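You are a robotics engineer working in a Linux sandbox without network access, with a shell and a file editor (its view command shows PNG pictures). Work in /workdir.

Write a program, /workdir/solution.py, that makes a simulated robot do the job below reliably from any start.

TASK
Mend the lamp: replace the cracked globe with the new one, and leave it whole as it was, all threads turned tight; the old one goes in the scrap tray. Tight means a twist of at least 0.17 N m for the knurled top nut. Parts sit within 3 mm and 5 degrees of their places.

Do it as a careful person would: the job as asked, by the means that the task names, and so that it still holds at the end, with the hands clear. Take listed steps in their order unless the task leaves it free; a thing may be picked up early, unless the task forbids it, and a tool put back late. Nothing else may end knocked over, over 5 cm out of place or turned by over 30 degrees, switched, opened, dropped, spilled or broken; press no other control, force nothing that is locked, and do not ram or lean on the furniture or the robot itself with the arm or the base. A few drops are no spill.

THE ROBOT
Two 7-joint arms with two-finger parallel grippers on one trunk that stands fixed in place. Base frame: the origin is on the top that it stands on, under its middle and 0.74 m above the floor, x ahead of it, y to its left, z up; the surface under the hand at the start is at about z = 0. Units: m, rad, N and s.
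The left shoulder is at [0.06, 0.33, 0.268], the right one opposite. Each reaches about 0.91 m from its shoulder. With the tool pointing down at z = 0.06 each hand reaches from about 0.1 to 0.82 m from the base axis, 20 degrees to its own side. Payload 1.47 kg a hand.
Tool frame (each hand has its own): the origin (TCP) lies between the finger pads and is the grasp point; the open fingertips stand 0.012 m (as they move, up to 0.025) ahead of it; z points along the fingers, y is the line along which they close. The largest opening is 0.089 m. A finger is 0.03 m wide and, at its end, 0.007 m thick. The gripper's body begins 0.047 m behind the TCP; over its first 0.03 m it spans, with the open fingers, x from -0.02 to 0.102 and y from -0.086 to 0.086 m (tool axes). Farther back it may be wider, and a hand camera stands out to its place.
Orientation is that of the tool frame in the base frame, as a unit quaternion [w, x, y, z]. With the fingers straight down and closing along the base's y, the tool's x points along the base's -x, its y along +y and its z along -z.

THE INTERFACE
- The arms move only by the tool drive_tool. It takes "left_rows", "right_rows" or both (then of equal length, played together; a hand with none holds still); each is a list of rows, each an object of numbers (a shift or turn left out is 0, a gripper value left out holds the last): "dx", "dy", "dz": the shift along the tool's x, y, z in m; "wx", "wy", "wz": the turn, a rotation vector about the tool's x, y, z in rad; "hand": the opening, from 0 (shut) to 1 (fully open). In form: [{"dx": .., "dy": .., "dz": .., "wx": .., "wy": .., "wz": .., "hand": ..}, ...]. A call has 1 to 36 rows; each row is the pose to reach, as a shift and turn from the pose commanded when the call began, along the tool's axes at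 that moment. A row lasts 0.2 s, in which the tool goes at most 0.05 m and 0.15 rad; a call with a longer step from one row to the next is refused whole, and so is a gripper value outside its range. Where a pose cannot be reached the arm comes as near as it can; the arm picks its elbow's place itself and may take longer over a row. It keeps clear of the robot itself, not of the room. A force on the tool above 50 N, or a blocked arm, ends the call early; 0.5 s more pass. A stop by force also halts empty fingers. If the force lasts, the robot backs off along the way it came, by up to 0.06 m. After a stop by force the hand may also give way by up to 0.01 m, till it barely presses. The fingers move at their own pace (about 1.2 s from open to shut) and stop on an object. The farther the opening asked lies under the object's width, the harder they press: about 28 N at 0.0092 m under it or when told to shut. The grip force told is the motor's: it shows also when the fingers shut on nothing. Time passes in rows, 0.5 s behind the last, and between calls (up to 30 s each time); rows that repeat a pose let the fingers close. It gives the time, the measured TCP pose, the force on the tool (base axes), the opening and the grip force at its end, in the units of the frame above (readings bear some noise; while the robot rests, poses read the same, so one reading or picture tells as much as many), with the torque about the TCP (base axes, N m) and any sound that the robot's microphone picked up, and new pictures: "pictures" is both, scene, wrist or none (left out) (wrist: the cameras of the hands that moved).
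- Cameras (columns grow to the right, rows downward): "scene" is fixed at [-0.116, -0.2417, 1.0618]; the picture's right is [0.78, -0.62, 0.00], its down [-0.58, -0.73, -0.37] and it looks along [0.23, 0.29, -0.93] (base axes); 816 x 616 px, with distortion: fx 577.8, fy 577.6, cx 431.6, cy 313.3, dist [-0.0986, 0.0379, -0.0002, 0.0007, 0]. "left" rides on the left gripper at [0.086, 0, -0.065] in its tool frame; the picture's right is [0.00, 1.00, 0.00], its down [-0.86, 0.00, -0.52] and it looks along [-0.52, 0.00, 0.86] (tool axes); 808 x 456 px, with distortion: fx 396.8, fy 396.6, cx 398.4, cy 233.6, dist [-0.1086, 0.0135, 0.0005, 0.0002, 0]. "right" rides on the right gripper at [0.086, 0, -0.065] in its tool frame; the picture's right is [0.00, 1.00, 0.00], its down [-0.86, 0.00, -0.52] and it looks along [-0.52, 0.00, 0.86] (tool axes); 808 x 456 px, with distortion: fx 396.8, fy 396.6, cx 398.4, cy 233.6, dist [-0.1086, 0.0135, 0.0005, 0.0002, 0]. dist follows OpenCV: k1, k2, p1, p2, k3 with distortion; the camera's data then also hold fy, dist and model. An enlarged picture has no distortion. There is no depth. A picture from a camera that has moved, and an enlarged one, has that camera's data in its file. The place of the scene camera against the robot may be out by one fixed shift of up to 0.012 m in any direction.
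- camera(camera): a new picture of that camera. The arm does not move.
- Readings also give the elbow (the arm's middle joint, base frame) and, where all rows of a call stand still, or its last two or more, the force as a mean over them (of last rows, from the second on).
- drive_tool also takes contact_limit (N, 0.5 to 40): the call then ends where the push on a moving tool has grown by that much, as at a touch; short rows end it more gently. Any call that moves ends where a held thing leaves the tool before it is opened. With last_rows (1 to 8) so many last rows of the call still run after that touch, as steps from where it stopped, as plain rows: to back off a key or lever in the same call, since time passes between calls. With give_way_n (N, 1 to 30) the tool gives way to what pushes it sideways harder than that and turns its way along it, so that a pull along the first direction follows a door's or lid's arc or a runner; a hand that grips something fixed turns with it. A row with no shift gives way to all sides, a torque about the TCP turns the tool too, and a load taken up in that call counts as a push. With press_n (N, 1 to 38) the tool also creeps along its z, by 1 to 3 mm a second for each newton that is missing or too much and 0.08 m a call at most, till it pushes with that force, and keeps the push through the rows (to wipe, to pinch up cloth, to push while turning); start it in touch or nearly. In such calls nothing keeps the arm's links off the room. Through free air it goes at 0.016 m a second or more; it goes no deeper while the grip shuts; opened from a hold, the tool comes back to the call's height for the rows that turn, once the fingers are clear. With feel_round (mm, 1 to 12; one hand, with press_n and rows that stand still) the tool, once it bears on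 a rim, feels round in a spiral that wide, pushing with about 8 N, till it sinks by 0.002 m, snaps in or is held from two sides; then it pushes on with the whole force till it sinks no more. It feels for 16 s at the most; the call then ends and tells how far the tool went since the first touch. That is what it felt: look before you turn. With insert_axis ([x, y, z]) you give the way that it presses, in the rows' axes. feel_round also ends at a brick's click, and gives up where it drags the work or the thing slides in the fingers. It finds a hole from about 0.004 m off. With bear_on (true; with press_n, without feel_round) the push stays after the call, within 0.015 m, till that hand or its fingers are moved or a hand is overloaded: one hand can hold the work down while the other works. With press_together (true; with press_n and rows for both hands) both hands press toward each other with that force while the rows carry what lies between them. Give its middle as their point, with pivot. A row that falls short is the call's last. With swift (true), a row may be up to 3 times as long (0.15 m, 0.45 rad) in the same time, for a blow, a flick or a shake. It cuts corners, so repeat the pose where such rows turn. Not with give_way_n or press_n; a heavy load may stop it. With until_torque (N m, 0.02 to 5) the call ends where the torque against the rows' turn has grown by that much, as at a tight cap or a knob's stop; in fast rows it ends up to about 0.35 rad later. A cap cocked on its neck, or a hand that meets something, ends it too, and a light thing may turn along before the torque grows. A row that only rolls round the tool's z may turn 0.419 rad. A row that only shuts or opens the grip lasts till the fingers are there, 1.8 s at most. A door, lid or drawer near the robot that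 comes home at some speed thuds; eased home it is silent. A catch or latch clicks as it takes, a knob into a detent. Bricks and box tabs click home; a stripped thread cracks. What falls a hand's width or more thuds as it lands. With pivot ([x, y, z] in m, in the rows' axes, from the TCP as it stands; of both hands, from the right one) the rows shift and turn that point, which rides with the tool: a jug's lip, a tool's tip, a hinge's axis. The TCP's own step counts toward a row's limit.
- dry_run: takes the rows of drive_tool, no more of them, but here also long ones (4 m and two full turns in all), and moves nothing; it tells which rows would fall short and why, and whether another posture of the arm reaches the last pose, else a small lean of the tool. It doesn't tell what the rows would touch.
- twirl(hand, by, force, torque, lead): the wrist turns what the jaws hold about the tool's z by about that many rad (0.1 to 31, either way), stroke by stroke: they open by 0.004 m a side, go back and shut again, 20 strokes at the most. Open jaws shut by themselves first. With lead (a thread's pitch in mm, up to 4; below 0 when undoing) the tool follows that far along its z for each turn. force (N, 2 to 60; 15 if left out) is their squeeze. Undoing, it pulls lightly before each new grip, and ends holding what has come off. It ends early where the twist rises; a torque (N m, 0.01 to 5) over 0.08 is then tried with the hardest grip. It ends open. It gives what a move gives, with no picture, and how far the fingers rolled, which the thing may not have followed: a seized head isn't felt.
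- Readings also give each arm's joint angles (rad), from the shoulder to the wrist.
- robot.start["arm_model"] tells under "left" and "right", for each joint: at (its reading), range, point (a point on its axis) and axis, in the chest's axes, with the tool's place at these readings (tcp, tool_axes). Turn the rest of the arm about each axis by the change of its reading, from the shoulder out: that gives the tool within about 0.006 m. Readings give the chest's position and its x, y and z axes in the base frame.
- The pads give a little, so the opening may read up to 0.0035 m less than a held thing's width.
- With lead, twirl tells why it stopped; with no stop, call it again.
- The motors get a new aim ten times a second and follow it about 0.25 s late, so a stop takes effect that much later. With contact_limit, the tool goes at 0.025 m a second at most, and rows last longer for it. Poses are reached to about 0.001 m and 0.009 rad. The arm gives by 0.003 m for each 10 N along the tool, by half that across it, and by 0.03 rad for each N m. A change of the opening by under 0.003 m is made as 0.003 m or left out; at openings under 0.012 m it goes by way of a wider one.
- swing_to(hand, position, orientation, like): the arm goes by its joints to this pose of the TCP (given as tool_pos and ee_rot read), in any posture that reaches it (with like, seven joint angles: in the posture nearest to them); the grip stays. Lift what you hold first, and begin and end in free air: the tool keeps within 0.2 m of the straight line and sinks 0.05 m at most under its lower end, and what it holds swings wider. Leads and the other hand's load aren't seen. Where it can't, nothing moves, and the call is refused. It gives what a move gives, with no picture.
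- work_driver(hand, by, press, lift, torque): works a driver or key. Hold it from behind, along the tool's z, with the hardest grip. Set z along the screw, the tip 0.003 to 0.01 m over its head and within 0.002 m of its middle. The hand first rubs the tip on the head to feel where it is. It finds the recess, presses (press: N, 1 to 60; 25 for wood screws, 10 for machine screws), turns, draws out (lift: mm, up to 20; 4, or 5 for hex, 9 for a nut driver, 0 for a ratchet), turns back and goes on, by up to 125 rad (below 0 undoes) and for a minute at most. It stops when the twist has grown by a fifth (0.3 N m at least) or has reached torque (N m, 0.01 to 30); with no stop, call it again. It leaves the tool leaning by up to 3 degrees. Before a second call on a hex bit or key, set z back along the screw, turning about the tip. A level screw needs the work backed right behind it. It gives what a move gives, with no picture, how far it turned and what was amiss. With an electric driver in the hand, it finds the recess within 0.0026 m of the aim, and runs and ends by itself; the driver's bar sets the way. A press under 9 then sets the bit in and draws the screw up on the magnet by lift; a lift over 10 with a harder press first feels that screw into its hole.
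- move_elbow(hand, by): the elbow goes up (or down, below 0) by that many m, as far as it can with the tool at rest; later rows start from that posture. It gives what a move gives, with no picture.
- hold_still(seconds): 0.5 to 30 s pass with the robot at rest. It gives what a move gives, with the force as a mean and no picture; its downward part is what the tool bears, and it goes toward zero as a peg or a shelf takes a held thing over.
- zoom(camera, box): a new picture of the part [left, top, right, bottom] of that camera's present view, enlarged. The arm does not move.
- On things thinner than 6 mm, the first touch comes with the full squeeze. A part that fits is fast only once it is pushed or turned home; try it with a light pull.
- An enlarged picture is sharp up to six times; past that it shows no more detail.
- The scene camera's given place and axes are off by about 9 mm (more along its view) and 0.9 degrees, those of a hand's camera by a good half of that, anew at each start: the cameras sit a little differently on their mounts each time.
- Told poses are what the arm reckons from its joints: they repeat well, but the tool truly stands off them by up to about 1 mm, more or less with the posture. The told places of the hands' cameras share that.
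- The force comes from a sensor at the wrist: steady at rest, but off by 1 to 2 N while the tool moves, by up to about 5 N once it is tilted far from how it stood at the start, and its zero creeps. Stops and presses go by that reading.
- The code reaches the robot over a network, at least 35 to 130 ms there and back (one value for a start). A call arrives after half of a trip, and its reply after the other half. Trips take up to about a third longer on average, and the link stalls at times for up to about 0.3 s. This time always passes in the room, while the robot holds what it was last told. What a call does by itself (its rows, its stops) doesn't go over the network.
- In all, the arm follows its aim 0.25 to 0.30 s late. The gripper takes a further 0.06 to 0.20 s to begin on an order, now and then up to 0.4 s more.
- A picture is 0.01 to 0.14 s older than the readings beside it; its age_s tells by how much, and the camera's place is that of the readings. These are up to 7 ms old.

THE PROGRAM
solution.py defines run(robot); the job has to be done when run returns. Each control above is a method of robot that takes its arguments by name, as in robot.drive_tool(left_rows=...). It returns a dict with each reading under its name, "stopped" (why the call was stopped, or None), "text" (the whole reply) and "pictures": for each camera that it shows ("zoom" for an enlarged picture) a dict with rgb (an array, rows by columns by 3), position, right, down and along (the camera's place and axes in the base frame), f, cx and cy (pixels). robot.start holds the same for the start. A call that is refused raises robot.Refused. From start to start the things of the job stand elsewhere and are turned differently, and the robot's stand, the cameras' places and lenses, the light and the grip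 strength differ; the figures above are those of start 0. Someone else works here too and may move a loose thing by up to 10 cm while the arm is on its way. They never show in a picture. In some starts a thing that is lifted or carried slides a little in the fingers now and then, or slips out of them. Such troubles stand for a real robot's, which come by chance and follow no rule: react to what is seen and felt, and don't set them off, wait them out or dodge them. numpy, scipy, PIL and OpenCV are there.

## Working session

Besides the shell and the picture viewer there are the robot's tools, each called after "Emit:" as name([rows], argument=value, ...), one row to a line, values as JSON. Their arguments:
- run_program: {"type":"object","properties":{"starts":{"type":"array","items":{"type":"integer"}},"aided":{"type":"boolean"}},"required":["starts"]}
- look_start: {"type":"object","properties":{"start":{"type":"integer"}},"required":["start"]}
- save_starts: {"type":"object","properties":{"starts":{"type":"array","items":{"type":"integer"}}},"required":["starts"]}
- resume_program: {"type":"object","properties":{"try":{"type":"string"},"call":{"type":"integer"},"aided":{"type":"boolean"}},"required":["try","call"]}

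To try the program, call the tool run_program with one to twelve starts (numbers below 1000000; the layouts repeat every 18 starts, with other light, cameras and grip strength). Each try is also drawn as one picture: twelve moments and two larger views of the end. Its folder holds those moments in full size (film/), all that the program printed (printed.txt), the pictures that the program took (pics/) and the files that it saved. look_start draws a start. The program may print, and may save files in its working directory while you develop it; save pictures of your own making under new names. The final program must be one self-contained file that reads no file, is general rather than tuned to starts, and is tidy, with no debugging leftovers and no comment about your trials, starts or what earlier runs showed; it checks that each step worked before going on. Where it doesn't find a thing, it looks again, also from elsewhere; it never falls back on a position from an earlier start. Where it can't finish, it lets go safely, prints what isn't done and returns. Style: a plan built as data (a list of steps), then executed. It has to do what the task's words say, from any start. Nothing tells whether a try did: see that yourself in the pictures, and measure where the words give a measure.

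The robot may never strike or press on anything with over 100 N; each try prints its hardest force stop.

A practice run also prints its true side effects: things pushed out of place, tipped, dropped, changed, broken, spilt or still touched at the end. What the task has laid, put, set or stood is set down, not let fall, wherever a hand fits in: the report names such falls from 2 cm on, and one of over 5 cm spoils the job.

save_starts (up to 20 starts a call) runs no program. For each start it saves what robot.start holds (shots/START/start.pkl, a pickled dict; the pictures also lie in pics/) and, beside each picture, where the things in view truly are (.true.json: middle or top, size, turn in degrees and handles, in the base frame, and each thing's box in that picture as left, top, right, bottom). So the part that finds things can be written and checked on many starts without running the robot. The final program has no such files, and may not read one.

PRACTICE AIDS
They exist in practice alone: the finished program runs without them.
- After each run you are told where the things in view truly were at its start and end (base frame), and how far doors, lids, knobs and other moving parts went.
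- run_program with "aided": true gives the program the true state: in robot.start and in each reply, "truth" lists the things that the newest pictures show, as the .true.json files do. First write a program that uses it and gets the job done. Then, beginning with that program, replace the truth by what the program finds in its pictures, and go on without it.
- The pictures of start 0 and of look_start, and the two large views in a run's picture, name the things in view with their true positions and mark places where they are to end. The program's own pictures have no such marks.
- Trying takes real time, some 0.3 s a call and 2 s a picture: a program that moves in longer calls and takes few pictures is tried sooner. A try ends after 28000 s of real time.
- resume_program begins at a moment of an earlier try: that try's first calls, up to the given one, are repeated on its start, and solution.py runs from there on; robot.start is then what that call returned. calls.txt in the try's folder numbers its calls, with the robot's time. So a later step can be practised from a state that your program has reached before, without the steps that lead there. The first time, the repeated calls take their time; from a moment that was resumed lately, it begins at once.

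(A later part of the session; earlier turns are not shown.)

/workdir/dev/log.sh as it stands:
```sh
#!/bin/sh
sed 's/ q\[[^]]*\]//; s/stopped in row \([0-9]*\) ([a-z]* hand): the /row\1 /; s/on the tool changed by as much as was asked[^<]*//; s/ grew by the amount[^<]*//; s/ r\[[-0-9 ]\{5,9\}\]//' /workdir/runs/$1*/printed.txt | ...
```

```bash
cd /workdir; dev/log.sh 015_start0 | awk '/step 9/{p=0} /step 0/{p=1} p' | grep -v "rows1 wz" | cut -c1-190 | head -175
```

```text
==== step 0 find the lamp, the scrap tray and the new globe at call 0
 hunt lamp 
    search lamp v[0, 1, 2] 0.75: 0.71[141 -63] 0.30[-39 -51] 0.30[-33 -57]
 hunt tray 
    search Tray v[0, 1, 2] 0.75: 0.56[225 249] 0.55[231 249] 0.51[225 249]
 hunt new globe 
    search new v[0, 1, 2] 0.75: 0.58[69 -207] 0.34[231 219] 0.16[615 357]
 travel left cost 2.0 roll -4.0
  #1 t8 l swing  p[140.6 -63.1 340.6] e[-0.4 -0.1 0.6] w88.9 F[0.0 -0.2 0.2] T-0.01 <tank [130 -50 112] y-90 t0>
  #2 camera {'camera': 'left'}
    search lamp v[3] 0.15: 0.76[133 -56] 0.11[184 -11]
 calibrate left lamp 
  #3 t12 l rows17 wz-2.10  p[133.4 -55.8 283.2] e[-0.1 -0.3 0.2] w88.9 F[0.0 0.2 0.1] T-0.01 <tray [231 236 20] y-117 t0>
  #4 camera {'camera': 'left'}
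  #5 t16 l rows17 wz-2.10  p[133.3 -55.8 283.0] e[-0.2 -0.3 -0.0] w88.9 F[0.1 0.1 0.0] T-0.01
  #6 camera {'camera': 'left'}
  #7 t18 l rows2 wz-0.00  p[133.3 -55.7 339.9] e[-0.2 -0.2 -0.1] w88.9 F[0.1 -0.2 -0.1] T-0.01
  #8 t23 l swing  p[140.7 -63.6 340.9] e[-0.1 -0.2 0.2] w88.9 F[0.0 0.1 0.1] T0.00
    fit lamp v[3, 4, 5] foot[129.9 -50.3 0.0] d[-3.6 5.2 0.0] tilt[0 -0] found 0.92 mount[3.3 -6.1 -3.5 8.2 -3.5 -2.6]
  #9 camera {'camera': 'scene'}
    search lamp v[6] 0.06: 0.65[146 -61]
    search Tray v[0, 1, 2, 3, 4, 5, 6] 0.09: 0.64[226 244] 0.61[223 236] 0.54[220 248]
    search new v[0, 1, 2, 3, 4, 5, 6] 0.09: 0.75[52 -196] 0.17[10 -226]
==== step 1 unscrew the top nut and set it aside at call 9
 take left cost 1.5 roll -4.0 top nut
 travel left cost 1.5 roll -4.0
  #10 t27 l swing  p[130.2 -49.9 339.7] e[0.3 0.4 -0.3] w88.9 F[0.1 0.1 -0.2] T-0.01
  #11 camera {'camera': 'left'}
    fit lamp v[7] foot[130.0 -50.4 0.0] d[0.1 -0.1 0.0] tilt[0 -0] found 0.89
  #12 t29 l rows2 wz-0.00  p[130.2 -50.4 272.9] e[0.2 -0.0 -0.1] w45.1 F[0.1 0.0 0.1] T-0.01
  #13 camera {'camera': 'left'}
    fit lamp v[8] foot[129.7 -50.6 0.0] d[-0.3 -0.2 0.0] tilt[0 -0] found 0.85
  #14 t32 l rows7 wz-0.00 {'contact': 5} p[129.9 -50.2 241.0] e[0.2 0.4 0.2] w45.1 F[0.1 0.0 0.2] T0.01
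 unscrew left cost 1.5 roll -4.0
  #16 t37 l rows15 wz-0.60 {'press_n': 8} p[129.7 -51.4 239.9] e[-0.0 -0.8 -0.9] w23.1 F[0.0 0.8 8.2] T-0.16 <shade [128 -51 179] y-87 t0> <cowl [128 -51 207] y-87 t0> <nut [128 -51 224] y-7
  #17 t40 l rows13 wz-3.40 {'press_n': 5} p[129.2 -51.8 240.7] e[-0.5 -1.2 5.7] w23.1 F[-0.6 -3.3 4.9] T-0.02 <shade [131 -52 179] y-83 t0> <cowl [131 -52 207] y-83 t0> <nut [131 -52 225] y1
  #18 t44 l rows13 wz4.00  p[129.9 -50.5 241.1] e[0.2 0.1 -0.3] w34.3 F[0.0 -0.3 0.1] T-0.01
  #20 t49 l rows15 wz-4.00 {'press_n': 5} p[132.1 -51.3 242.1] e[2.4 -0.7 0.7] w23.1 F[3.4 -1.3 4.7] T0.00 <cowl [129 -52 208] y-82 t1> <nut [129 -52 226] y-12 t1>
  #21 t54 l rows13 wz4.00  p[130.1 -50.2 241.5] e[0.4 0.4 -0.6] w34.3 F[0.1 -0.1 0.0] T0.00 <cowl [132 -53 207] y-82 t0> <nut [132 -53 225] y-13 t0>
  #23 t59 l rows15 wz-4.00 {'press_n': 5} p[132.7 -51.6 243.1] e[3.0 -1.0 1.0] w23.1 F[3.8 -0.8 4.8] T-0.01 <cowl [130 -52 208] y-80 t1> <nut [129 -52 226] y-147 t1> <tank [131 -52 113] y-80
  #24 t64 l rows13 wz4.00  p[129.9 -50.4 241.9] e[0.2 0.2 -0.8] w34.3 F[0.0 -0.2 -0.1] T0.01 <shade [133 -52 179] y-80 t0> <cowl [133 -52 207] y-80 t0> <nut [133 -53 225] y-149 t0> <tank [13
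  #26 t69 l rows15 wz-4.00 {'press_n': 5} p[131.4 -51.1 243.5] e[1.7 -0.5 0.8] w23.1 F[3.9 -0.3 5.2] T-0.01 <shade [129 -51 180] y-79 t1> <cowl [128 -51 208] y-79 t1> <nut [128 -52 227] y78 
  #27 t73 l rows13 wz4.00  p[130.0 -50.7 243.9] e[0.3 -0.1 0.6] w34.3 F[-0.1 0.1 0.1] T0.00 <shade [134 -52 179] y-79 t0> <cowl [134 -52 207] y-79 t0> <nut [133 -52 226] y76 t0> <tank [133 -
  #29 t78 l rows15 wz-4.00 {'press_n': 5} p[131.7 -51.6 244.6] e[2.0 -1.0 1.3] w23.1 F[4.1 0.7 5.7] T-0.03 <shade [131 -52 179] y-78 t1> <cowl [130 -52 208] y-78 t1> <nut [129 -52 227] y-57 
  #30 t82 l rows13 wz4.00  p[129.4 -50.4 243.7] e[-0.3 0.2 -0.3] w34.3 F[-0.2 -0.2 0.1] T-0.02 <shade [134 -51 179] y-78 t0> <cowl [134 -51 207] y-78 t0> <nut [133 -51 227] y-56 t0> <tank [1
  #32 t87 l rows15 wz-4.00 {'press_n': 5} p[132.1 -51.3 244.4] e[2.4 -0.7 0.4] w23.1 F[4.2 0.8 6.7] T-0.04 <shade [132 -52 179] y-78 t1> <cowl [131 -52 208] y-78 t1> <nut [130 -52 228] y168 
  #33 t92 l rows13 wz4.00  p[129.8 -50.5 245.0] e[0.1 0.1 0.4] w34.3 F[0.0 -0.1 0.1] T0.00 <cowl [133 -51 207] y-78 t0> <nut [132 -51 227] y168 t0>
  #35 t97 l rows15 wz-4.00 {'press_n': 5} p[131.7 -51.5 245.9] e[2.0 -0.9 1.3] w23.1 F[3.4 1.7 6.4] T-0.02 <cowl [131 -52 208] y-78 t1> <nut [130 -52 228] y33 t1>
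  #36 t102 l rows13 wz4.00  p[129.3 -50.8 245.4] e[-0.4 -0.2 0.1] w34.3 F[-0.1 -0.3 0.1] T0.00 <cowl [133 -51 207] y-78 t0> <nut [132 -51 228] y33 t0>
  #38 t106 l rows15 wz-4.00 {'press_n': 5} p[132.4 -51.2 245.9] e[2.7 -0.6 0.6] w23.1 F[4.1 1.9 6.3] T-0.03
  #39 t111 l rows13 wz4.00  p[129.8 -50.3 245.7] e[0.1 0.3 -0.2] w34.3 F[0.1 -0.2 0.1] T-0.01
  #41 t116 l rows15 wz-4.00 {'press_n': 5} p[131.6 -51.6 247.1] e[1.9 -1.0 1.2] w23.1 F[3.4 1.8 5.4] T-0.03 <cowl [131 -52 208] y-78 t1> <nut [130 -52 230] y123 t1>
  #42 t120 l rows13 wz4.00  p[129.1 -50.5 246.2] e[-0.6 0.1 -0.3] w34.3 F[0.1 -0.1 -0.1] T-0.01 <cowl [133 -52 207] y-78 t0> <nut [132 -51 229] y123 t0>
  #44 t125 l rows15 wz-4.00 {'press_n': 5} p[131.8 -51.7 247.0] e[2.1 -1.1 0.5] w23.1 F[3.8 1.5 6.4] T-0.01 <cowl [131 -52 207] y-78 t0> <nut [130 -52 230] y-12 t0>
  #45 t129 l rows14 wz-0.00 {'contact': np.float64(10.2)} p[129.5 -50.5 259.0] e[-0.2 0.1 -0.0] w23.1 F[-0.1 -0.3 -0.6] T0.00 <nut [128 -51 242] y-12 t0>
  #46 t130 l rows3 wz0.00  p[130.3 -50.2 340.7] e[0.6 0.4 0.7] w23.1 F[0.1 -0.2 -0.7] T0.00 <nut [128 -50 324] y-12 t0>
 set_aside left
 travel left cost 1.7 roll 0.0
  #47 t134 r swing  p[340.2 -329.9 550.3] e[0.1 0.2 0.3] w88.9 F[-0.2 0.1 0.4] T0.00
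  #48 t136 l swing  p[303.6 -119.7 340.9] e[-1.4 0.3 0.9] w23.1 F[0.1 -0.3 -0.5] T-0.01 <nut [302 -120 324] y-19 t0>
  #49 camera {'camera': 'left'} <old [132 -52 134] y-78 t0>
    fit nut v[9] foot[302.3 -119.9 314.1] d[-1.4 -0.0 -0.0] tilt[-2 6] found 0.29
    fit nut v[9] foot[302.2 -119.9 314.5] d[-1.6 -0.0 -0.4] tilt[-14 5] found 0.38
  #50 t139 l rows8 wz-0.00  p[305.4 -119.9 51.4] e[0.4 0.0 -0.4] w23.1 F[-0.2 -0.1 -0.8] T-0.01 <nut [303 -120 34] y-19 t0>
  #51 t141 l rows4 wz0.00 {'contact': 5} p[304.9 -120.3 32.3] e[-0.1 -0.4 0.5] w23.1 F[-0.2 -0.4 -0.6] T0.00 <nut [303 -120 15] y-19 t0>
  #52 t142 l rows8 wz-0.00 {'contact': 3.5} p[305.2 -120.6 26.7] e[0.2 -0.7 9.9] w23.1 F[-0.2 -0.1 0.3] T0.00 STOP row5 force <nut [303 -121 10] y-19 t0>
  #54 t146 l rows8 wz0.00  p[305.2 -119.8 340.5] e[0.2 0.1 0.5] w44.4 F[-0.4 -0.2 -0.4] T0.02
==== step 2 set the cowl aside at call 54
 take left cost 2.1 roll 0.0 cowl
 travel left cost 2.1 roll 0.0
  #55 t148 l swing  p[129.7 -50.7 340.2] e[-0.0 -0.1 0.2] w44.4 F[-0.4 -0.2 0.3] T0.00
  #56 camera {'camera': 'left'}
    fit lamp v[10] foot[131.7 -51.7 0.0] d[2.0 -1.1 0.0] tilt[0 -0] found 0.90
  #57 t149 l rows3 wz0.00  p[131.5 -52.0 254.1] e[-0.2 -0.3 0.1] w73.7 F[-0.4 -0.4 0.0] T0.00
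  #58 camera {'camera': 'left'}
    fit lamp v[11] foot[131.7 -51.7 0.0] d[-0.0 0.0 0.0] tilt[0 -0] found 0.86
    fit cowl v[11] foot[131.7 -51.7 200.0] d[0.1 -0.0 0.0] tilt[0 0] found 0.92
  #59 t152 l rows6 wz0.00 {'contact': 5} p[131.9 -52.0 223.9] e[0.2 -0.3 -0.1] w73.7 F[-0.1 -0.3 0.1] T0.00
  #61 t156 l rows11 wz0.00 {'contact': np.float64(7.15)} p[132.0 -52.0 254.6] e[0.3 -0.3 0.7] w53.2 F[0.0 -0.2 -0.4] T-0.01 <cowl [132 -52 237] y-78 t0>
  #62 t158 l rows3 wz0.00  p[131.8 -51.9 340.1] e[0.1 -0.2 0.1] w53.2 F[-0.3 -0.2 -0.4] T0.00 <cowl [132 -52 323] y-78 t0>
 set_aside left
 travel left cost 3.8 roll 0.0
  #63 t160 l swing  p[289.8 -15.1 340.2] e[-0.2 -0.1 0.2] w53.2 F[-0.3 -0.1 -0.4] T0.00 <cowl [290 -15 323] y-129 t0>
  #64 camera {'camera': 'left'}
    fit cowl v[12] foot[290.1 -15.6 316.2] d[0.5 0.1 0.0] tilt[5 6] found 0.90
    fit cowl v[12] foot[289.9 -15.4 315.9] d[0.3 0.1 0.3] tilt[5 6] found 0.93
  #65 t162 l rows8 wz0.00  p[290.2 -14.8 49.4] e[0.6 -0.2 0.4] w53.2 F[0.0 -0.1 -0.4] T-0.01 <cowl [290 -15 32] y-129 t0>
  #66 t164 l rows4 wz0.00 {'contact': 5} p[289.8 -15.3 29.7] e[0.2 -0.7 0.7] w53.2 F[-0.3 0.0 -0.3] T0.00 <cowl [290 -15 12] y-129 t0>
  #67 t166 l rows8 wz-0.00 {'contact': 3.5} p[289.9 -15.3 24.3] e[0.3 -0.7 10.3] w53.2 F[0.0 -0.3 0.5] T0.00 STOP row5 force <cowl [290 -15 7] y-129 t0>
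  #69 t169 l rows8 wz-0.00  p[289.4 -15.0 339.8] e[-0.2 -0.4 -0.2] w73.9 F[-0.3 -0.1 0.2] T0.01
==== step 3 set the shade aside at call 69
 take left cost 1.7 roll 0.0 shade
 travel left cost 1.7 roll 0.0
  #70 t172 l swing  p[132.9 -51.8 339.3] e[1.2 -0.1 -0.7] w73.9 F[-0.2 -0.4 0.2] T0.00
  #71 camera {'camera': 'left'}
    fit lamp v[13] foot[131.6 -51.9 0.0] d[-0.0 -0.2 -0.0] tilt[0 -0] found 0.87
  #72 t174 l rows3 wz-0.00  p[131.9 -52.4 239.5] e[0.3 -0.5 -0.5] w68.0 F[0.1 -0.3 0.3] T0.00
  #73 camera {'camera': 'left'}
    fit lamp v[14] foot[131.3 -52.0 0.0] d[-0.3 -0.1 0.0] tilt[0 -0] found 0.84
    fit shade v[14] foot[131.4 -52.1 157.0] d[0.0 -0.1 -0.0] tilt[0 -0] found 0.94
  #74 t176 l rows7 wz-0.00 {'contact': 5} p[131.2 -51.9 209.6] e[-0.2 0.2 -0.1] w68.0 F[-0.3 -0.4 0.1] T0.00
  #76 t181 l rows11 wz-0.00 {'contact': np.float64(7.15)} p[131.4 -52.4 242.7] e[0.0 -0.3 -0.0] w43.6 F[-0.3 -0.1 -0.8] T0.00 <shade [132 -52 212] y-78 t0>
  #77 t183 l rows4 wz0.00  p[131.4 -52.2 340.0] e[0.0 -0.1 -0.0] w43.6 F[0.1 -0.4 -0.8] T-0.02 <shade [131 -52 309] y-78 t0>
 set_aside left
 travel left cost 2.4 roll 0.0
  #78 t184 r swing  p[340.0 -329.7 550.1] e[-0.1 0.4 0.1] w88.9 F[-0.1 0.6 0.0] T0.00
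  #79 t186 l swing  p[200.6 -210.7 339.9] e[0.6 -0.7 -0.1] w43.6 F[-0.1 -0.1 -0.8] T0.00 <shade [201 -211 309] y-98 t0>
  #80 camera {'camera': 'left'}
    fit shade v[15] foot[200.1 -210.6 287.2] d[-0.2 0.4 -0.0] tilt[-0 0] found 0.76
    fit shade v[15] foot[200.1 -210.9 287.8] d[0.2 0.6 -0.6] tilt[1 -3] found 0.97
  #81 t188 l rows7 wz-0.00  p[200.4 -210.8 78.9] e[-0.0 -0.6 1.2] w43.6 F[0.1 -0.2 -0.6] T0.01 <shade [200 -211 48] y-98 t0>
  #82 t189 l rows5 wz0.00 {'contact': 5} p[200.8 -210.5 56.5] e[0.4 -0.3 -1.2] w43.6 F[-0.2 -0.3 -0.6] T-0.01 <shade [201 -210 26] y-98 t0>
  #83 t191 l rows8 wz-0.00 {'contact': 3.5} p[200.6 -211.0 52.7] e[0.2 -0.8 10.0] w43.6 F[-0.3 -0.7 0.5] T-0.01 STOP row5 force <shade [201 -211 22] y-98 t0>
  #85 t195 l rows8 wz-0.00  p[200.2 -210.0 340.0] e[-0.2 0.2 -0.0] w68.0 F[-0.1 -0.5 -0.2] T0.02
==== step 4 put the cracked globe in the scrap tray at call 85
 take right cost 2.9 roll 0.0 cracked globe
 travel right cost 2.9 roll 0.0
  #86 t198 l swing  p[318.1 219.7 550.8] e[0.1 -1.2 0.8] w68.0 F[-0.2 -0.2 0.1] T0.00
  #87 t201 r swing  p[130.6 -52.0 339.4] e[-0.7 0.0 -0.6] w88.9 F[0.5 0.1 0.2] T0.01
  #88 camera {'camera': 'right'}
    search lamp v[16] 0.15: 0.50[130 -57] 0.18[202 -201] 0.13[85 21]
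 calibrate right lamp 
  #89 t204 r rows11 wz-1.40  p[129.7 -56.3 274.2] e[-0.1 0.2 -0.3] w88.9 F[0.4 0.1 0.4] T0.00
  #90 camera {'camera': 'right'}
  #91 t208 r rows17 wz2.10  p[130.3 -56.4 274.9] e[0.5 0.1 0.4] w88.9 F[0.2 0.1 0.2] T-0.01
  #92 camera {'camera': 'right'}
  #93 t209 r rows2 wz-0.00  p[129.9 -56.9 340.0] e[0.1 -0.4 -0.0] w88.9 F[0.3 0.0 0.2] T-0.01
  #94 t211 r swing  p[130.7 -52.6 339.3] e[-0.5 -0.3 0.2] w88.9 F[0.2 0.2 0.1] T0.00
    fit lamp v[16, 17, 18] foot[131.4 -49.9 0.0] d[1.5 6.6 0.0] tilt[-0 -0] found 0.81 mount[7.9 -2.2 4.1 0.8 -4.8 -4.1]
  #95 t213 r rows4 wz0.00  p[131.7 -50.3 214.3] e[0.3 -0.4 0.3] w88.9 F[0.3 0.2 0.7] T0.00
  #96 camera {'camera': 'right'}
    fit lamp v[19] foot[131.4 -49.6 0.0] d[0.1 0.4 0.0] tilt[-0 -0] found 0.72
    fit old v[19] foot[131.4 -50.0 94.0] d[-0.1 -0.4 -0.0] tilt[0 -0] found 0.70
  #97 t215 r rows7 wz0.00 {'contact': 5} p[131.6 -50.1 182.2] e[0.2 -0.1 0.2] w88.9 F[0.3 0.1 0.1] T0.00
  #99 t220 r rows11 wz0.00 {'contact': np.float64(7.3)} p[131.4 -50.0 196.3] e[0.0 0.0 0.1] w56.3 F[0.4 0.2 -0.6] T0.00 <old [132 -51 148] y-78 t0>
  #100 t222 r rows5 wz0.00  p[131.4 -50.1 339.6] e[0.0 -0.1 -0.4] w56.3 F[0.2 -0.1 -0.8] T0.00 <old [132 -51 292] y-79 t0>
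 travel right cost 5.9 roll 0.0
  #101 t225 l swing  p[32.3 117.8 606.0] e[-0.2 -0.7 0.3] w68.0 F[-0.2 -0.1 0.1] T0.00 like[1.56 -0.39 -0.00 1.21 0.13 2.31 0.07]
  #102 t226 l swing  p[-3.2 56.9 550.3] e[0.3 -0.3 0.3] w68.0 F[-0.3 0.0 0.5] T0.00
  #103 t228 r swing  p[226.0 244.4 339.4] e[-0.5 -0.1 -0.6] w56.3 F[0.0 -0.3 -0.4] T-0.01 like[1.34 0.48 -0.07 1.08 0.03 1.59 -2.39] <old [226 244 291] y-13 t1>
 put_in_tray right
  #104 camera {'camera': 'right'}
    fit old v[20] foot[225.9 245.3 251.4] d[-0.9 0.8 0.0] tilt[7 3] found 0.62
    fit old v[20] foot[226.9 245.3 248.2] d[-2.5 0.3 3.2] tilt[20 11] found 0.55
    search Tray v[20] 0.15: 0.63[228 237] 0.60[231 234] 0.53[225 237]
  #105 t231 r rows5 wz0.00  p[227.9 235.3 141.5] e[0.1 -0.8 -0.5] w56.3 F[0.3 0.0 -0.4] T0.00 <old [228 235 93] y-14 t1>
  #106 t233 r rows9 wz0.00 {'contact': 5} p[227.4 235.9 96.9] e[-0.4 -0.2 -0.1] w56.3 F[0.3 0.2 -0.5] T0.01 <old [228 236 49] y-14 t1>
  #107 t235 r rows8 wz0.00 {'contact': 3.5} p[227.9 236.9 92.1] e[0.1 0.8 10.1] w56.3 F[0.4 -0.2 0.7] T0.00 STOP row6 force <old [228 237 44] y-14 t0>
  #109 t239 r rows7 wz-0.00  p[227.9 235.8 339.7] e[0.1 -0.3 -0.3] w88.9 F[0.2 -0.1 0.4] T0.00
==== step 5 fit the new globe at call 109
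 take left cost 7.8 roll 0.0 new globe
 travel left cost 7.8 roll 0.0
  #110 t242 r swing  p[307.9 -3.5 536.2] e[-0.1 -0.2 -0.5] w88.9 F[0.8 -0.5 -0.1] T0.05 like[1.42 -0.33 -0.43 1.53 0.00 1.60 -1.87]
  #111 t244 r swing  p[144.9 -50.3 840.7] e[-0.4 -0.0 0.4] w88.9 F[2.3 -1.9 -1.2] T0.24
  #112 t245 r swing  p[79.8 -162.7 549.6] e[0.2 -1.0 -0.4] w88.9 F[0.4 0.0 0.3] T0.01 like[2.39 -0.74 -0.28 1.58 -0.25 2.28 -2.13]
  #113 t247 r swing  p[-146.0 -140.2 550.2] e[0.4 0.8 0.2] w88.9 F[0.4 0.0 0.2] T0.01 like[2.40 -0.37 0.00 1.42 0.00 2.09 -2.30]
  #114 t250 l swing  p[130.6 79.5 504.7] e[-0.5 -0.5 -0.3] w68.0 F[-0.3 -0.3 0.1] T-0.02
  #115 t253 l swing  p[52.4 -197.0 340.0] e[-0.1 -0.5 0.0] w68.0 F[-0.2 -0.3 0.3] T-0.01
  #116 camera {'camera': 'left'}
    fit new v[21] foot[55.2 -193.6 0.0] d[2.7 2.9 0.0] tilt[0 -0] found 0.99
  #117 t255 l rows6 wz-0.00  p[55.2 -193.4 119.6] e[0.0 0.2 -0.4] w88.9 F[-0.3 -0.3 0.1] T0.01
  #118 camera {'camera': 'left'}
    fit new v[22] foot[55.1 -193.6 0.0] d[-0.1 -0.0 0.0] tilt[0 -0] found 0.84
  #119 t257 l rows7 wz0.00 {'contact': 5} p[54.8 -194.2 87.7] e[-0.3 -0.6 -0.3] w88.9 F[-0.2 -0.1 0.2] T0.01
  #121 t262 l rows9 wz0.00  p[54.9 -193.3 339.8] e[-0.2 0.3 -0.2] w58.1 F[-0.4 -0.2 -0.8] T-0.01 <new [55 -193 292] y-172 t0>
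 travel left cost 2.4 roll 0.0
  #122 t263 l swing  p[131.6 -49.1 339.5] e[0.2 0.5 -0.5] w58.1 F[-0.4 -0.1 -0.7] T0.01 <new [132 -49 291] y-157 t0>
 put_on_lamp left cost 2.4 roll 0.0
  #124 camera {'camera': 'left'}
    fit new v[23] foot[154.2 -66.4 244.4] d[1.1 -0.2 0.0] tilt[2 6] found 0.94
    fit new v[23] foot[154.6 -66.5 244.0] d[0.8 -0.2 0.4] tilt[0 5] found 0.95
    fit lamp v[23] foot[131.3 -51.3 0.0] d[-0.1 -1.7 0.0] tilt[-0 -0] found 0.94
  #126 t271 l rows28 wz0.00 {'contact': 5} p[132.2 -51.9 195.7] e[-0.2 -0.3 -0.3] w58.1 F[-0.4 -0.1 -0.7] T0.01 <new [132 -52 148] y-157 t0>
  #127 t273 l rows12 wz0.00 {'contact': 3.5} p[132.1 -51.7 186.9] e[-0.3 -0.1 14.9] w58.1 F[-0.4 0.2 -0.7] T0.01 STOP row6 force <new [132 -52 139] y-157 t0>
  #130 t277 l rows13 wz-0.00 {'contact': 3.5} p[133.3 -51.8 188.1] e[-0.8 -0.2 16.1] w58.1 F[-0.2 -0.3 -0.8] T0.00 STOP row7 force <new [133 -52 140] y-157 t0>
```

```bash
cd /workdir; dev/log.sh 015_start0 260 | awk '/step 5/{p=1} p' | sed -n '20,125p' | cut -c1-230
```

```text
 put_on_lamp left cost 2.4 roll 0.0
  #123 t264 l rows1 wz-0.00  p[155.4 -66.3 332.4] e[0.3 0.0 -0.1] w58.1 F[-0.3 -0.2 -0.5] T0.01 <new [155 -66 284] y-157 t0>
  #124 camera {'camera': 'left'}
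    fit new v[23] foot[154.2 -66.4 244.4] d[1.1 -0.2 0.0] tilt[2 6] found 0.94
    fit new v[23] foot[154.6 -66.5 244.0] d[0.8 -0.2 0.4] tilt[0 5] found 0.95
    fit lamp v[23] foot[131.3 -51.3 0.0] d[-0.1 -1.7 0.0] tilt[-0 -0] found 0.94
  #125 t265 l rows1 wz-0.00  p[132.5 -51.7 332.2] e[0.1 -0.1 -0.3] w58.1 F[-0.3 -0.4 -0.7] T0.01 <new [133 -52 284] y-157 t0>
  #126 t271 l rows28 wz0.00 {'contact': 5} p[132.2 -51.9 195.7] e[-0.2 -0.3 -0.3] w58.1 F[-0.4 -0.1 -0.7] T0.01 <new [132 -52 148] y-157 t0>
  #127 t273 l rows12 wz0.00 {'contact': 3.5} p[132.1 -51.7 186.9] e[-0.3 -0.1 14.9] w58.1 F[-0.4 0.2 -0.7] T0.01 STOP row6 force <new [132 -52 139] y-157 t0>
  #128 t274 l rows1 wz-0.00  p[132.1 -51.8 192.5] e[-0.3 -0.2 0.6] w58.1 F[-0.3 -0.3 -0.7] T0.00 <new [132 -52 144] y-157 t0>
  #129 t275 l rows1 wz-0.00 {'contact': 5} p[133.8 -51.5 196.1] e[-0.3 0.1 0.1] w58.1 F[-0.3 -0.3 -0.6] T0.01 <new [134 -52 148] y-157 t0>
  #130 t277 l rows13 wz-0.00 {'contact': 3.5} p[133.3 -51.8 188.1] e[-0.8 -0.2 16.1] w58.1 F[-0.2 -0.3 -0.8] T0.00 STOP row7 force <new [133 -52 140] y-157 t0>
  #131 t278 l rows1 wz0.00  p[134.0 -52.3 193.0] e[-0.1 -0.7 -0.1] w58.1 F[-0.4 -0.4 -0.8] T-0.01 <new [134 -52 145] y-157 t0>
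  #132 t279 l rows1 wz0.00 {'contact': 5} p[131.5 -50.6 195.8] e[0.1 -0.4 -0.2] w58.1 F[-0.4 -0.4 -0.8] T0.00 <new [132 -51 148] y-157 t0>
  #133 t281 l rows13 wz0.00 {'contact': 3.5} p[131.4 -50.5 182.3] e[0.0 -0.3 10.3] w58.1 F[-0.4 -0.2 0.4] T-0.01 STOP row10 force <new [131 -51 134] y-157 t0>
  #134 t283 l rows1 wz0.00  p[131.4 -50.5 182.2] e[0.0 -0.3 -0.1] w88.9 F[-0.4 -0.1 0.0] T0.00
  #135 t284 l rows4 wz0.00  p[131.6 -50.2 339.7] e[0.2 0.0 -0.3] w88.9 F[-0.2 -0.3 -0.1] T0.02
==== step 6 put the shade back at call 135
 take left cost 2.5 roll 0.0 shade
 travel left cost 2.5 roll 0.0
  #136 t287 l swing  p[200.1 -210.3 339.7] e[-0.0 0.6 -0.3] w88.9 F[-0.2 -0.4 -0.1] T0.00 like[1.34 0.30 -0.03 1.34 0.01 1.50 -1.99]
  #137 camera {'camera': 'left'}
    fit shade v[24] foot[200.6 -211.4 -0.0] d[0.5 -0.5 -0.0] tilt[-0 0] found 0.99
  #138 t290 l rows7 wz-0.00  p[201.1 -211.2 83.7] e[0.5 0.2 0.7] w68.0 F[-0.4 -0.3 -0.1] T0.00
  #139 camera {'camera': 'left'}
    fit shade v[25] foot[200.7 -211.6 0.0] d[0.1 -0.2 0.0] tilt[-0 0] found 0.97
  #140 t293 l rows7 wz-0.00 {'contact': 5} p[200.7 -211.8 53.0] e[0.0 -0.2 0.3] w68.0 F[-0.6 -0.6 0.0] T0.00
  #141 t295 l rows1 wz0.00  p[200.7 -211.7 53.0] e[0.0 -0.1 0.3] w44.0 F[-0.6 0.3 1.4] T-0.02
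  #142 t298 l rows10 wz-0.00  p[200.8 -212.1 340.3] e[0.1 -0.5 0.3] w44.0 F[-0.6 -0.4 -0.8] T-0.01 <shade [201 -212 309] y-98 t0>
 travel left cost 2.5 roll 0.0
  #143 t299 l swing  p[131.4 -51.2 339.5] e[0.1 0.1 -0.5] w44.0 F[-0.2 -0.5 -0.8] T0.01 <shade [131 -51 308] y-124 t0>
 put_on_lamp left cost 2.5 roll 0.0
  #144 t300 l rows2 wz0.00  p[179.5 -86.1 297.8] e[0.2 -0.4 0.6] w44.0 F[-0.6 -0.6 -0.8] T0.01 <shade [180 -86 266] y-124 t0>
  #145 camera {'camera': 'left'}
    fit shade v[26] foot[179.0 -86.3 245.1] d[0.1 -0.2 0.0] tilt[5 2] found 0.46
    fit shade v[26] foot[179.0 -86.3 244.0] d[0.2 -0.2 1.1] tilt[1 4] found 0.88
    fit lamp v[26] foot[131.1 -50.8 0.0] d[-0.2 0.4 0.0] tilt[-0 -0] found 0.81
  #146 t302 l rows2 wz0.00  p[131.2 -50.1 296.9] e[-0.2 0.7 -0.3] w44.0 F[-0.5 -0.3 -0.5] T0.00 <shade [131 -50 265] y-124 t0>
  #147 t305 l rows11 wz0.00 {'contact': 5} p[131.5 -51.2 243.0] e[0.1 -0.4 0.3] w44.0 F[-0.5 -0.4 -0.8] T0.01 <shade [131 -51 211] y-124 t0>
  #148 t309 l rows22 wz-0.00 {'contact': 3.5} p[131.4 -51.7 210.1] e[0.0 -0.9 10.4] w44.0 F[-0.7 -0.6 0.2] T0.01 STOP row20 force <shade [131 -52 179] y-124 t0>
  #149 t310 l rows1 wz0.00  p[131.9 -51.0 210.1] e[0.5 -0.2 0.0] w68.4 F[-0.3 -0.4 0.0] T0.01
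  #150 t312 l rows4 wz0.00  p[131.6 -50.8 339.6] e[0.2 -0.0 -0.4] w68.4 F[-0.2 -0.4 0.0] T0.01
==== step 7 put the cowl back at call 150
 take left cost 2.6 roll 0.0 cowl
 travel left cost 2.6 roll 0.0
  #151 t315 l swing  p[290.6 -15.8 339.7] e[0.4 -0.1 -0.3] w68.4 F[-0.5 -0.2 -0.1] T0.01 like[1.10 -0.22 -0.10 1.95 -0.02 1.41 -1.15]
  #152 camera {'camera': 'left'}
    fit cowl v[27] foot[290.0 -15.6 -0.0] d[-0.3 0.1 -0.0] tilt[-0 0] found 0.85
  #153 t317 l rows8 wz-0.00  p[289.9 -15.2 54.0] e[-0.1 0.4 0.0] w74.4 F[-0.7 0.0 0.4] T0.00
  #154 camera {'camera': 'left'}
    fit cowl v[28] foot[290.0 -15.6 0.0] d[0.1 0.0 0.0] tilt[-0 -0] found 0.97
  #155 t319 l rows6 wz0.00 {'contact': 5} p[289.7 -16.2 24.2] e[-0.3 -0.6 0.2] w74.4 F[-0.5 -0.4 0.0] T0.00
  #156 t321 l rows1 wz0.00  p[289.6 -16.3 24.4] e[-0.4 -0.7 0.4] w52.8 F[-0.4 -0.4 0.1] T0.01
  #157 t324 l rows11 wz0.00  p[289.5 -15.8 339.8] e[-0.5 -0.2 -0.2] w52.8 F[-0.2 -0.4 -0.6] T0.01 <cowl [290 -15 322] y-129 t0>
 travel left cost 1.7 roll 0.0
  #158 t325 l swing  p[129.9 -50.7 339.8] e[-1.2 0.1 -0.2] w52.8 F[-0.3 -0.2 -0.8] T-0.01 like[1.29 -0.31 0.08 2.03 0.02 1.42 -1.20] <cowl [131 -50 322] y-153 t0>
 put_on_lamp left cost 1.7 roll 0.0
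  #159 t326 l rows2 wz0.00  p[154.0 -36.8 269.7] e[0.2 -0.8 1.2] w52.8 F[-0.3 -0.1 -1.0] T0.01 <cowl [155 -36 252] y-153 t0>
  #160 camera {'camera': 'left'}
    fit cowl v[29] foot[153.6 -37.0 245.7] d[0.4 0.1 0.0] tilt[2 2] found 0.79
    fit cowl v[29] foot[154.4 -36.5 244.6] d[-0.6 0.0 1.1] tilt[-1 1] found 0.97
    fit lamp v[29] foot[131.0 -52.0 -0.0] d[-0.1 -1.2 -0.0] tilt[-0 -0] found 0.82
  #161 t327 l rows1 wz0.00  p[131.3 -52.0 267.2] e[-0.1 -0.2 -1.3] w52.8 F[-0.4 -0.5 -0.6] T0.00 <cowl [132 -51 250] y-153 t0>
  #162 t329 l rows3 wz-0.00 {'contact': 5} p[131.5 -52.1 254.0] e[0.1 -0.3 0.5] w52.8 F[-0.3 -0.4 -0.5] T0.00 <cowl [132 -51 237] y-153 t0>
  #163 t333 l rows20 wz0.00 {'contact': 3.5} p[131.7 -52.5 224.6] e[0.3 -0.7 10.6] w52.8 F[-0.7 -0.2 0.3] T0.01 STOP row17 force <cowl [132 -52 207] y-153 t0>
  #164 t334 l rows1 wz0.00  p[131.7 -52.5 224.6] e[0.3 -0.7 0.0] w73.7 F[-0.8 -0.4 -0.1] T0.01
  #165 t335 l rows3 wz-0.00  p[131.4 -52.1 339.9] e[0.0 -0.3 -0.1] w73.7 F[-0.4 -0.5 -0.1] T0.00
==== step 8 start the top nut on its thread at call 165
 take left cost 1.2 roll 0.0 top nut
 travel left cost 1.2 roll 0.0
  #166 t339 l swing  p[304.8 -120.7 340.8] e[-0.5 0.1 0.8] w73.7 F[-0.4 -0.5 0.0] T0.00 like[1.20 0.12 -0.14 1.57 0.02 1.45 -1.56]
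  #167 camera {'camera': 'left'}
    fit nut v[30] foot[302.4 -121.2 0.0] d[-2.8 -0.5 0.0] tilt[-0 -0] found 0.97
  #168 t341 l rows8 wz0.00  p[301.4 -121.1 59.3] e[-1.0 0.1 0.3] w44.9 F[-0.2 -0.4 -0.2] T0.02
  #169 camera {'camera': 'left'}
    fit nut v[31] foot[303.0 -121.2 0.0] d[0.6 0.1 0.0] tilt[-0 -0] found 0.85
  #170 t344 l rows7 wz0.00 {'contact': 5} p[302.7 -121.6 27.0] e[-0.3 -0.4 0.2] w44.9 F[-0.5 -0.3 0.0] T0.01
  #171 t346 l rows1 wz0.00  p[302.7 -121.6 26.9] e[-0.3 -0.4 0.1] w24.9 F[-0.6 -0.6 -0.1] T0.01
  #172 t348 l rows11 wz0.00  p[303.2 -120.7 339.9] e[0.2 0.5 -0.1] w24.9 F[-0.6 -0.4 -1.1] T0.00 <nut [304 -120 322] y-19 t0>
 travel left cost 4.6 roll 4.0
  #173 t353 l swing  p[131.0 -52.1 340.4] e[-0.0 -0.1 0.4] w24.9 F[-0.5 -0.4 -0.8] T0.01 like[1.20 -0.31 0.16 2.03 0.05 1.42 1.29] <nut [131 -52 323] y128 t0>
 put_on_lamp left cost 4.6 roll 4.0
  #174 t354 l rows2 wz0.00  p[118.1 -51.3 271.6] e[-0.6 -0.0 0.3] w24.9 F[-0.7 -0.5 -0.6] T0.00 <nut [118 -51 254] y128 t0>
  #175 camera {'camera': 'left'}
    fit nut v[32] foot[117.2 -51.3 244.8] d[-0.9 0.1 -0.0] tilt[2 -0] found 0.60
    fit nut v[32] foot[116.5 -51.4 244.7] d[-1.4 0.2 0.1] tilt[23 -1] found 0.64
    fit lamp v[32] foot[131.3 -51.9 -0.0] d[0.3 0.0 0.0] tilt[0 -0] found 0.71
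  #176 t356 l rows1 wz0.00  p[132.5 -51.8 271.1] e[0.3 0.1 -0.2] w24.9 F[-0.4 -0.5 -0.8] T0.00 <nut [132 -52 254] y128 t0>
  #177 t357 l rows3 wz-0.00 {'contact': 5} p[132.2 -51.8 256.2] e[0.0 0.1 -0.1] w24.9 F[-0.5 -0.4 -0.8] T0.01 <nut [132 -52 239] y128 t0>
  #178 t359 l rows10 wz0.00 {'contact': 3.5} p[132.3 -52.0 249.2] e[0.1 -0.1 12.2] w24.9 F[-0.7 0.3 -0.2] T0.01 STOP row6 force <nut [132 -52 232] y128 t0>
  #179 t360 l rows1 wz-0.00  p[132.3 -52.1 254.6] e[0.1 -0.2 0.4] w24.9 F[-0.6 -0.7 -0.8] T0.00 <nut [132 -52 237] y128 t0>
  #180 t361 l rows1 wz0.00 {'contact': 5} p[133.6 -51.9 256.2] e[-0.3 0.0 -0.1] w24.9 F[-0.6 -0.4 -0.7] T0.00 <nut [133 -52 239] y128 t0>
  #181 t362 l rows10 wz-0.00 {'contact': 3.5} p[133.3 -52.2 249.8] e[-0.6 -0.3 12.8] w24.9 F[-1.0 0.3 -0.2] T0.01 STOP row6 force <nut [133 -52 232] y128 t0>
  #182 t363 l rows1 wz-0.00  p[134.0 -51.0 254.7] e[0.1 0.9 -0.1] w24.9 F[-0.5 -0.4 -0.8] T0.00 <nut [133 -51 237] y128 t0>
  #183 t364 l rows1 wz0.00 {'contact': 5} p[131.4 -50.8 256.4] e[0.2 -0.2 0.1] w24.9 F[-0.4 -0.2 -0.9] T0.00 <nut [131 -51 239] y128 t0>
  #184 t366 l rows10 wz0.00 {'contact': 3.5} p[132.4 -51.1 246.8] e[1.2 -0.5 9.8] w24.9 F[0.4 -0.9 0.3] T0.02 STOP row7 force <nut [132 -51 230] y128 t0>
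  #185 t370 l rows16 wz4.00 {'press_n': 4, 'until_t': 0.08} p[131.3 -50.6 246.1] e[0.1 -0.0 -0.7] w24.9 F[0.4 1.0 4.2] T0.03
  #186 t372 l rows13 wz0.00 {'contact': np.float64(9.1)} p[131.2 -51.0 246.2] e[0.0 -0.4 -11.9] w24.9 F[-0.1 -1.7 -3.2] T0.00 STOP row8 force 
  #187 t373 l rows1 wz-0.00  p[131.2 -51.7 246.2] e[0.0 -1.1 0.1] w24.9 F[0.1 -2.3 -1.2] T0.01
  #188 t374 l rows1 wz0.00  p[131.8 -50.7 246.2] e[0.6 -0.1 0.1] w45.1 F[-0.5 -0.1 -0.2] T0.02
  #189 t376 l rows3 wz0.00  p[131.1 -50.3 339.9] e[-0.1 0.3 -0.1] w45.1 F[-0.5 -0.2 -0.3] T0.01
==== step 9 turn the top nut tight at call 189
 travel left cost 5.2 roll 4.0
  #190 t382 l swing  p[131.5 -51.7 339.8] e[0.2 0.2 -0.2] w45.1 F[-0.3 -0.3 -0.2] T0.00 like[1.57 -0.31 -0.15 2.03 -0.05 1.42 1.28]
  #191 camera {'camera': 'left'}
    fit lamp v[33] foot[131.2 -52.9 -0.0] d[-0.0 -1.0 0.0] tilt[0 -0] found 0.70
```

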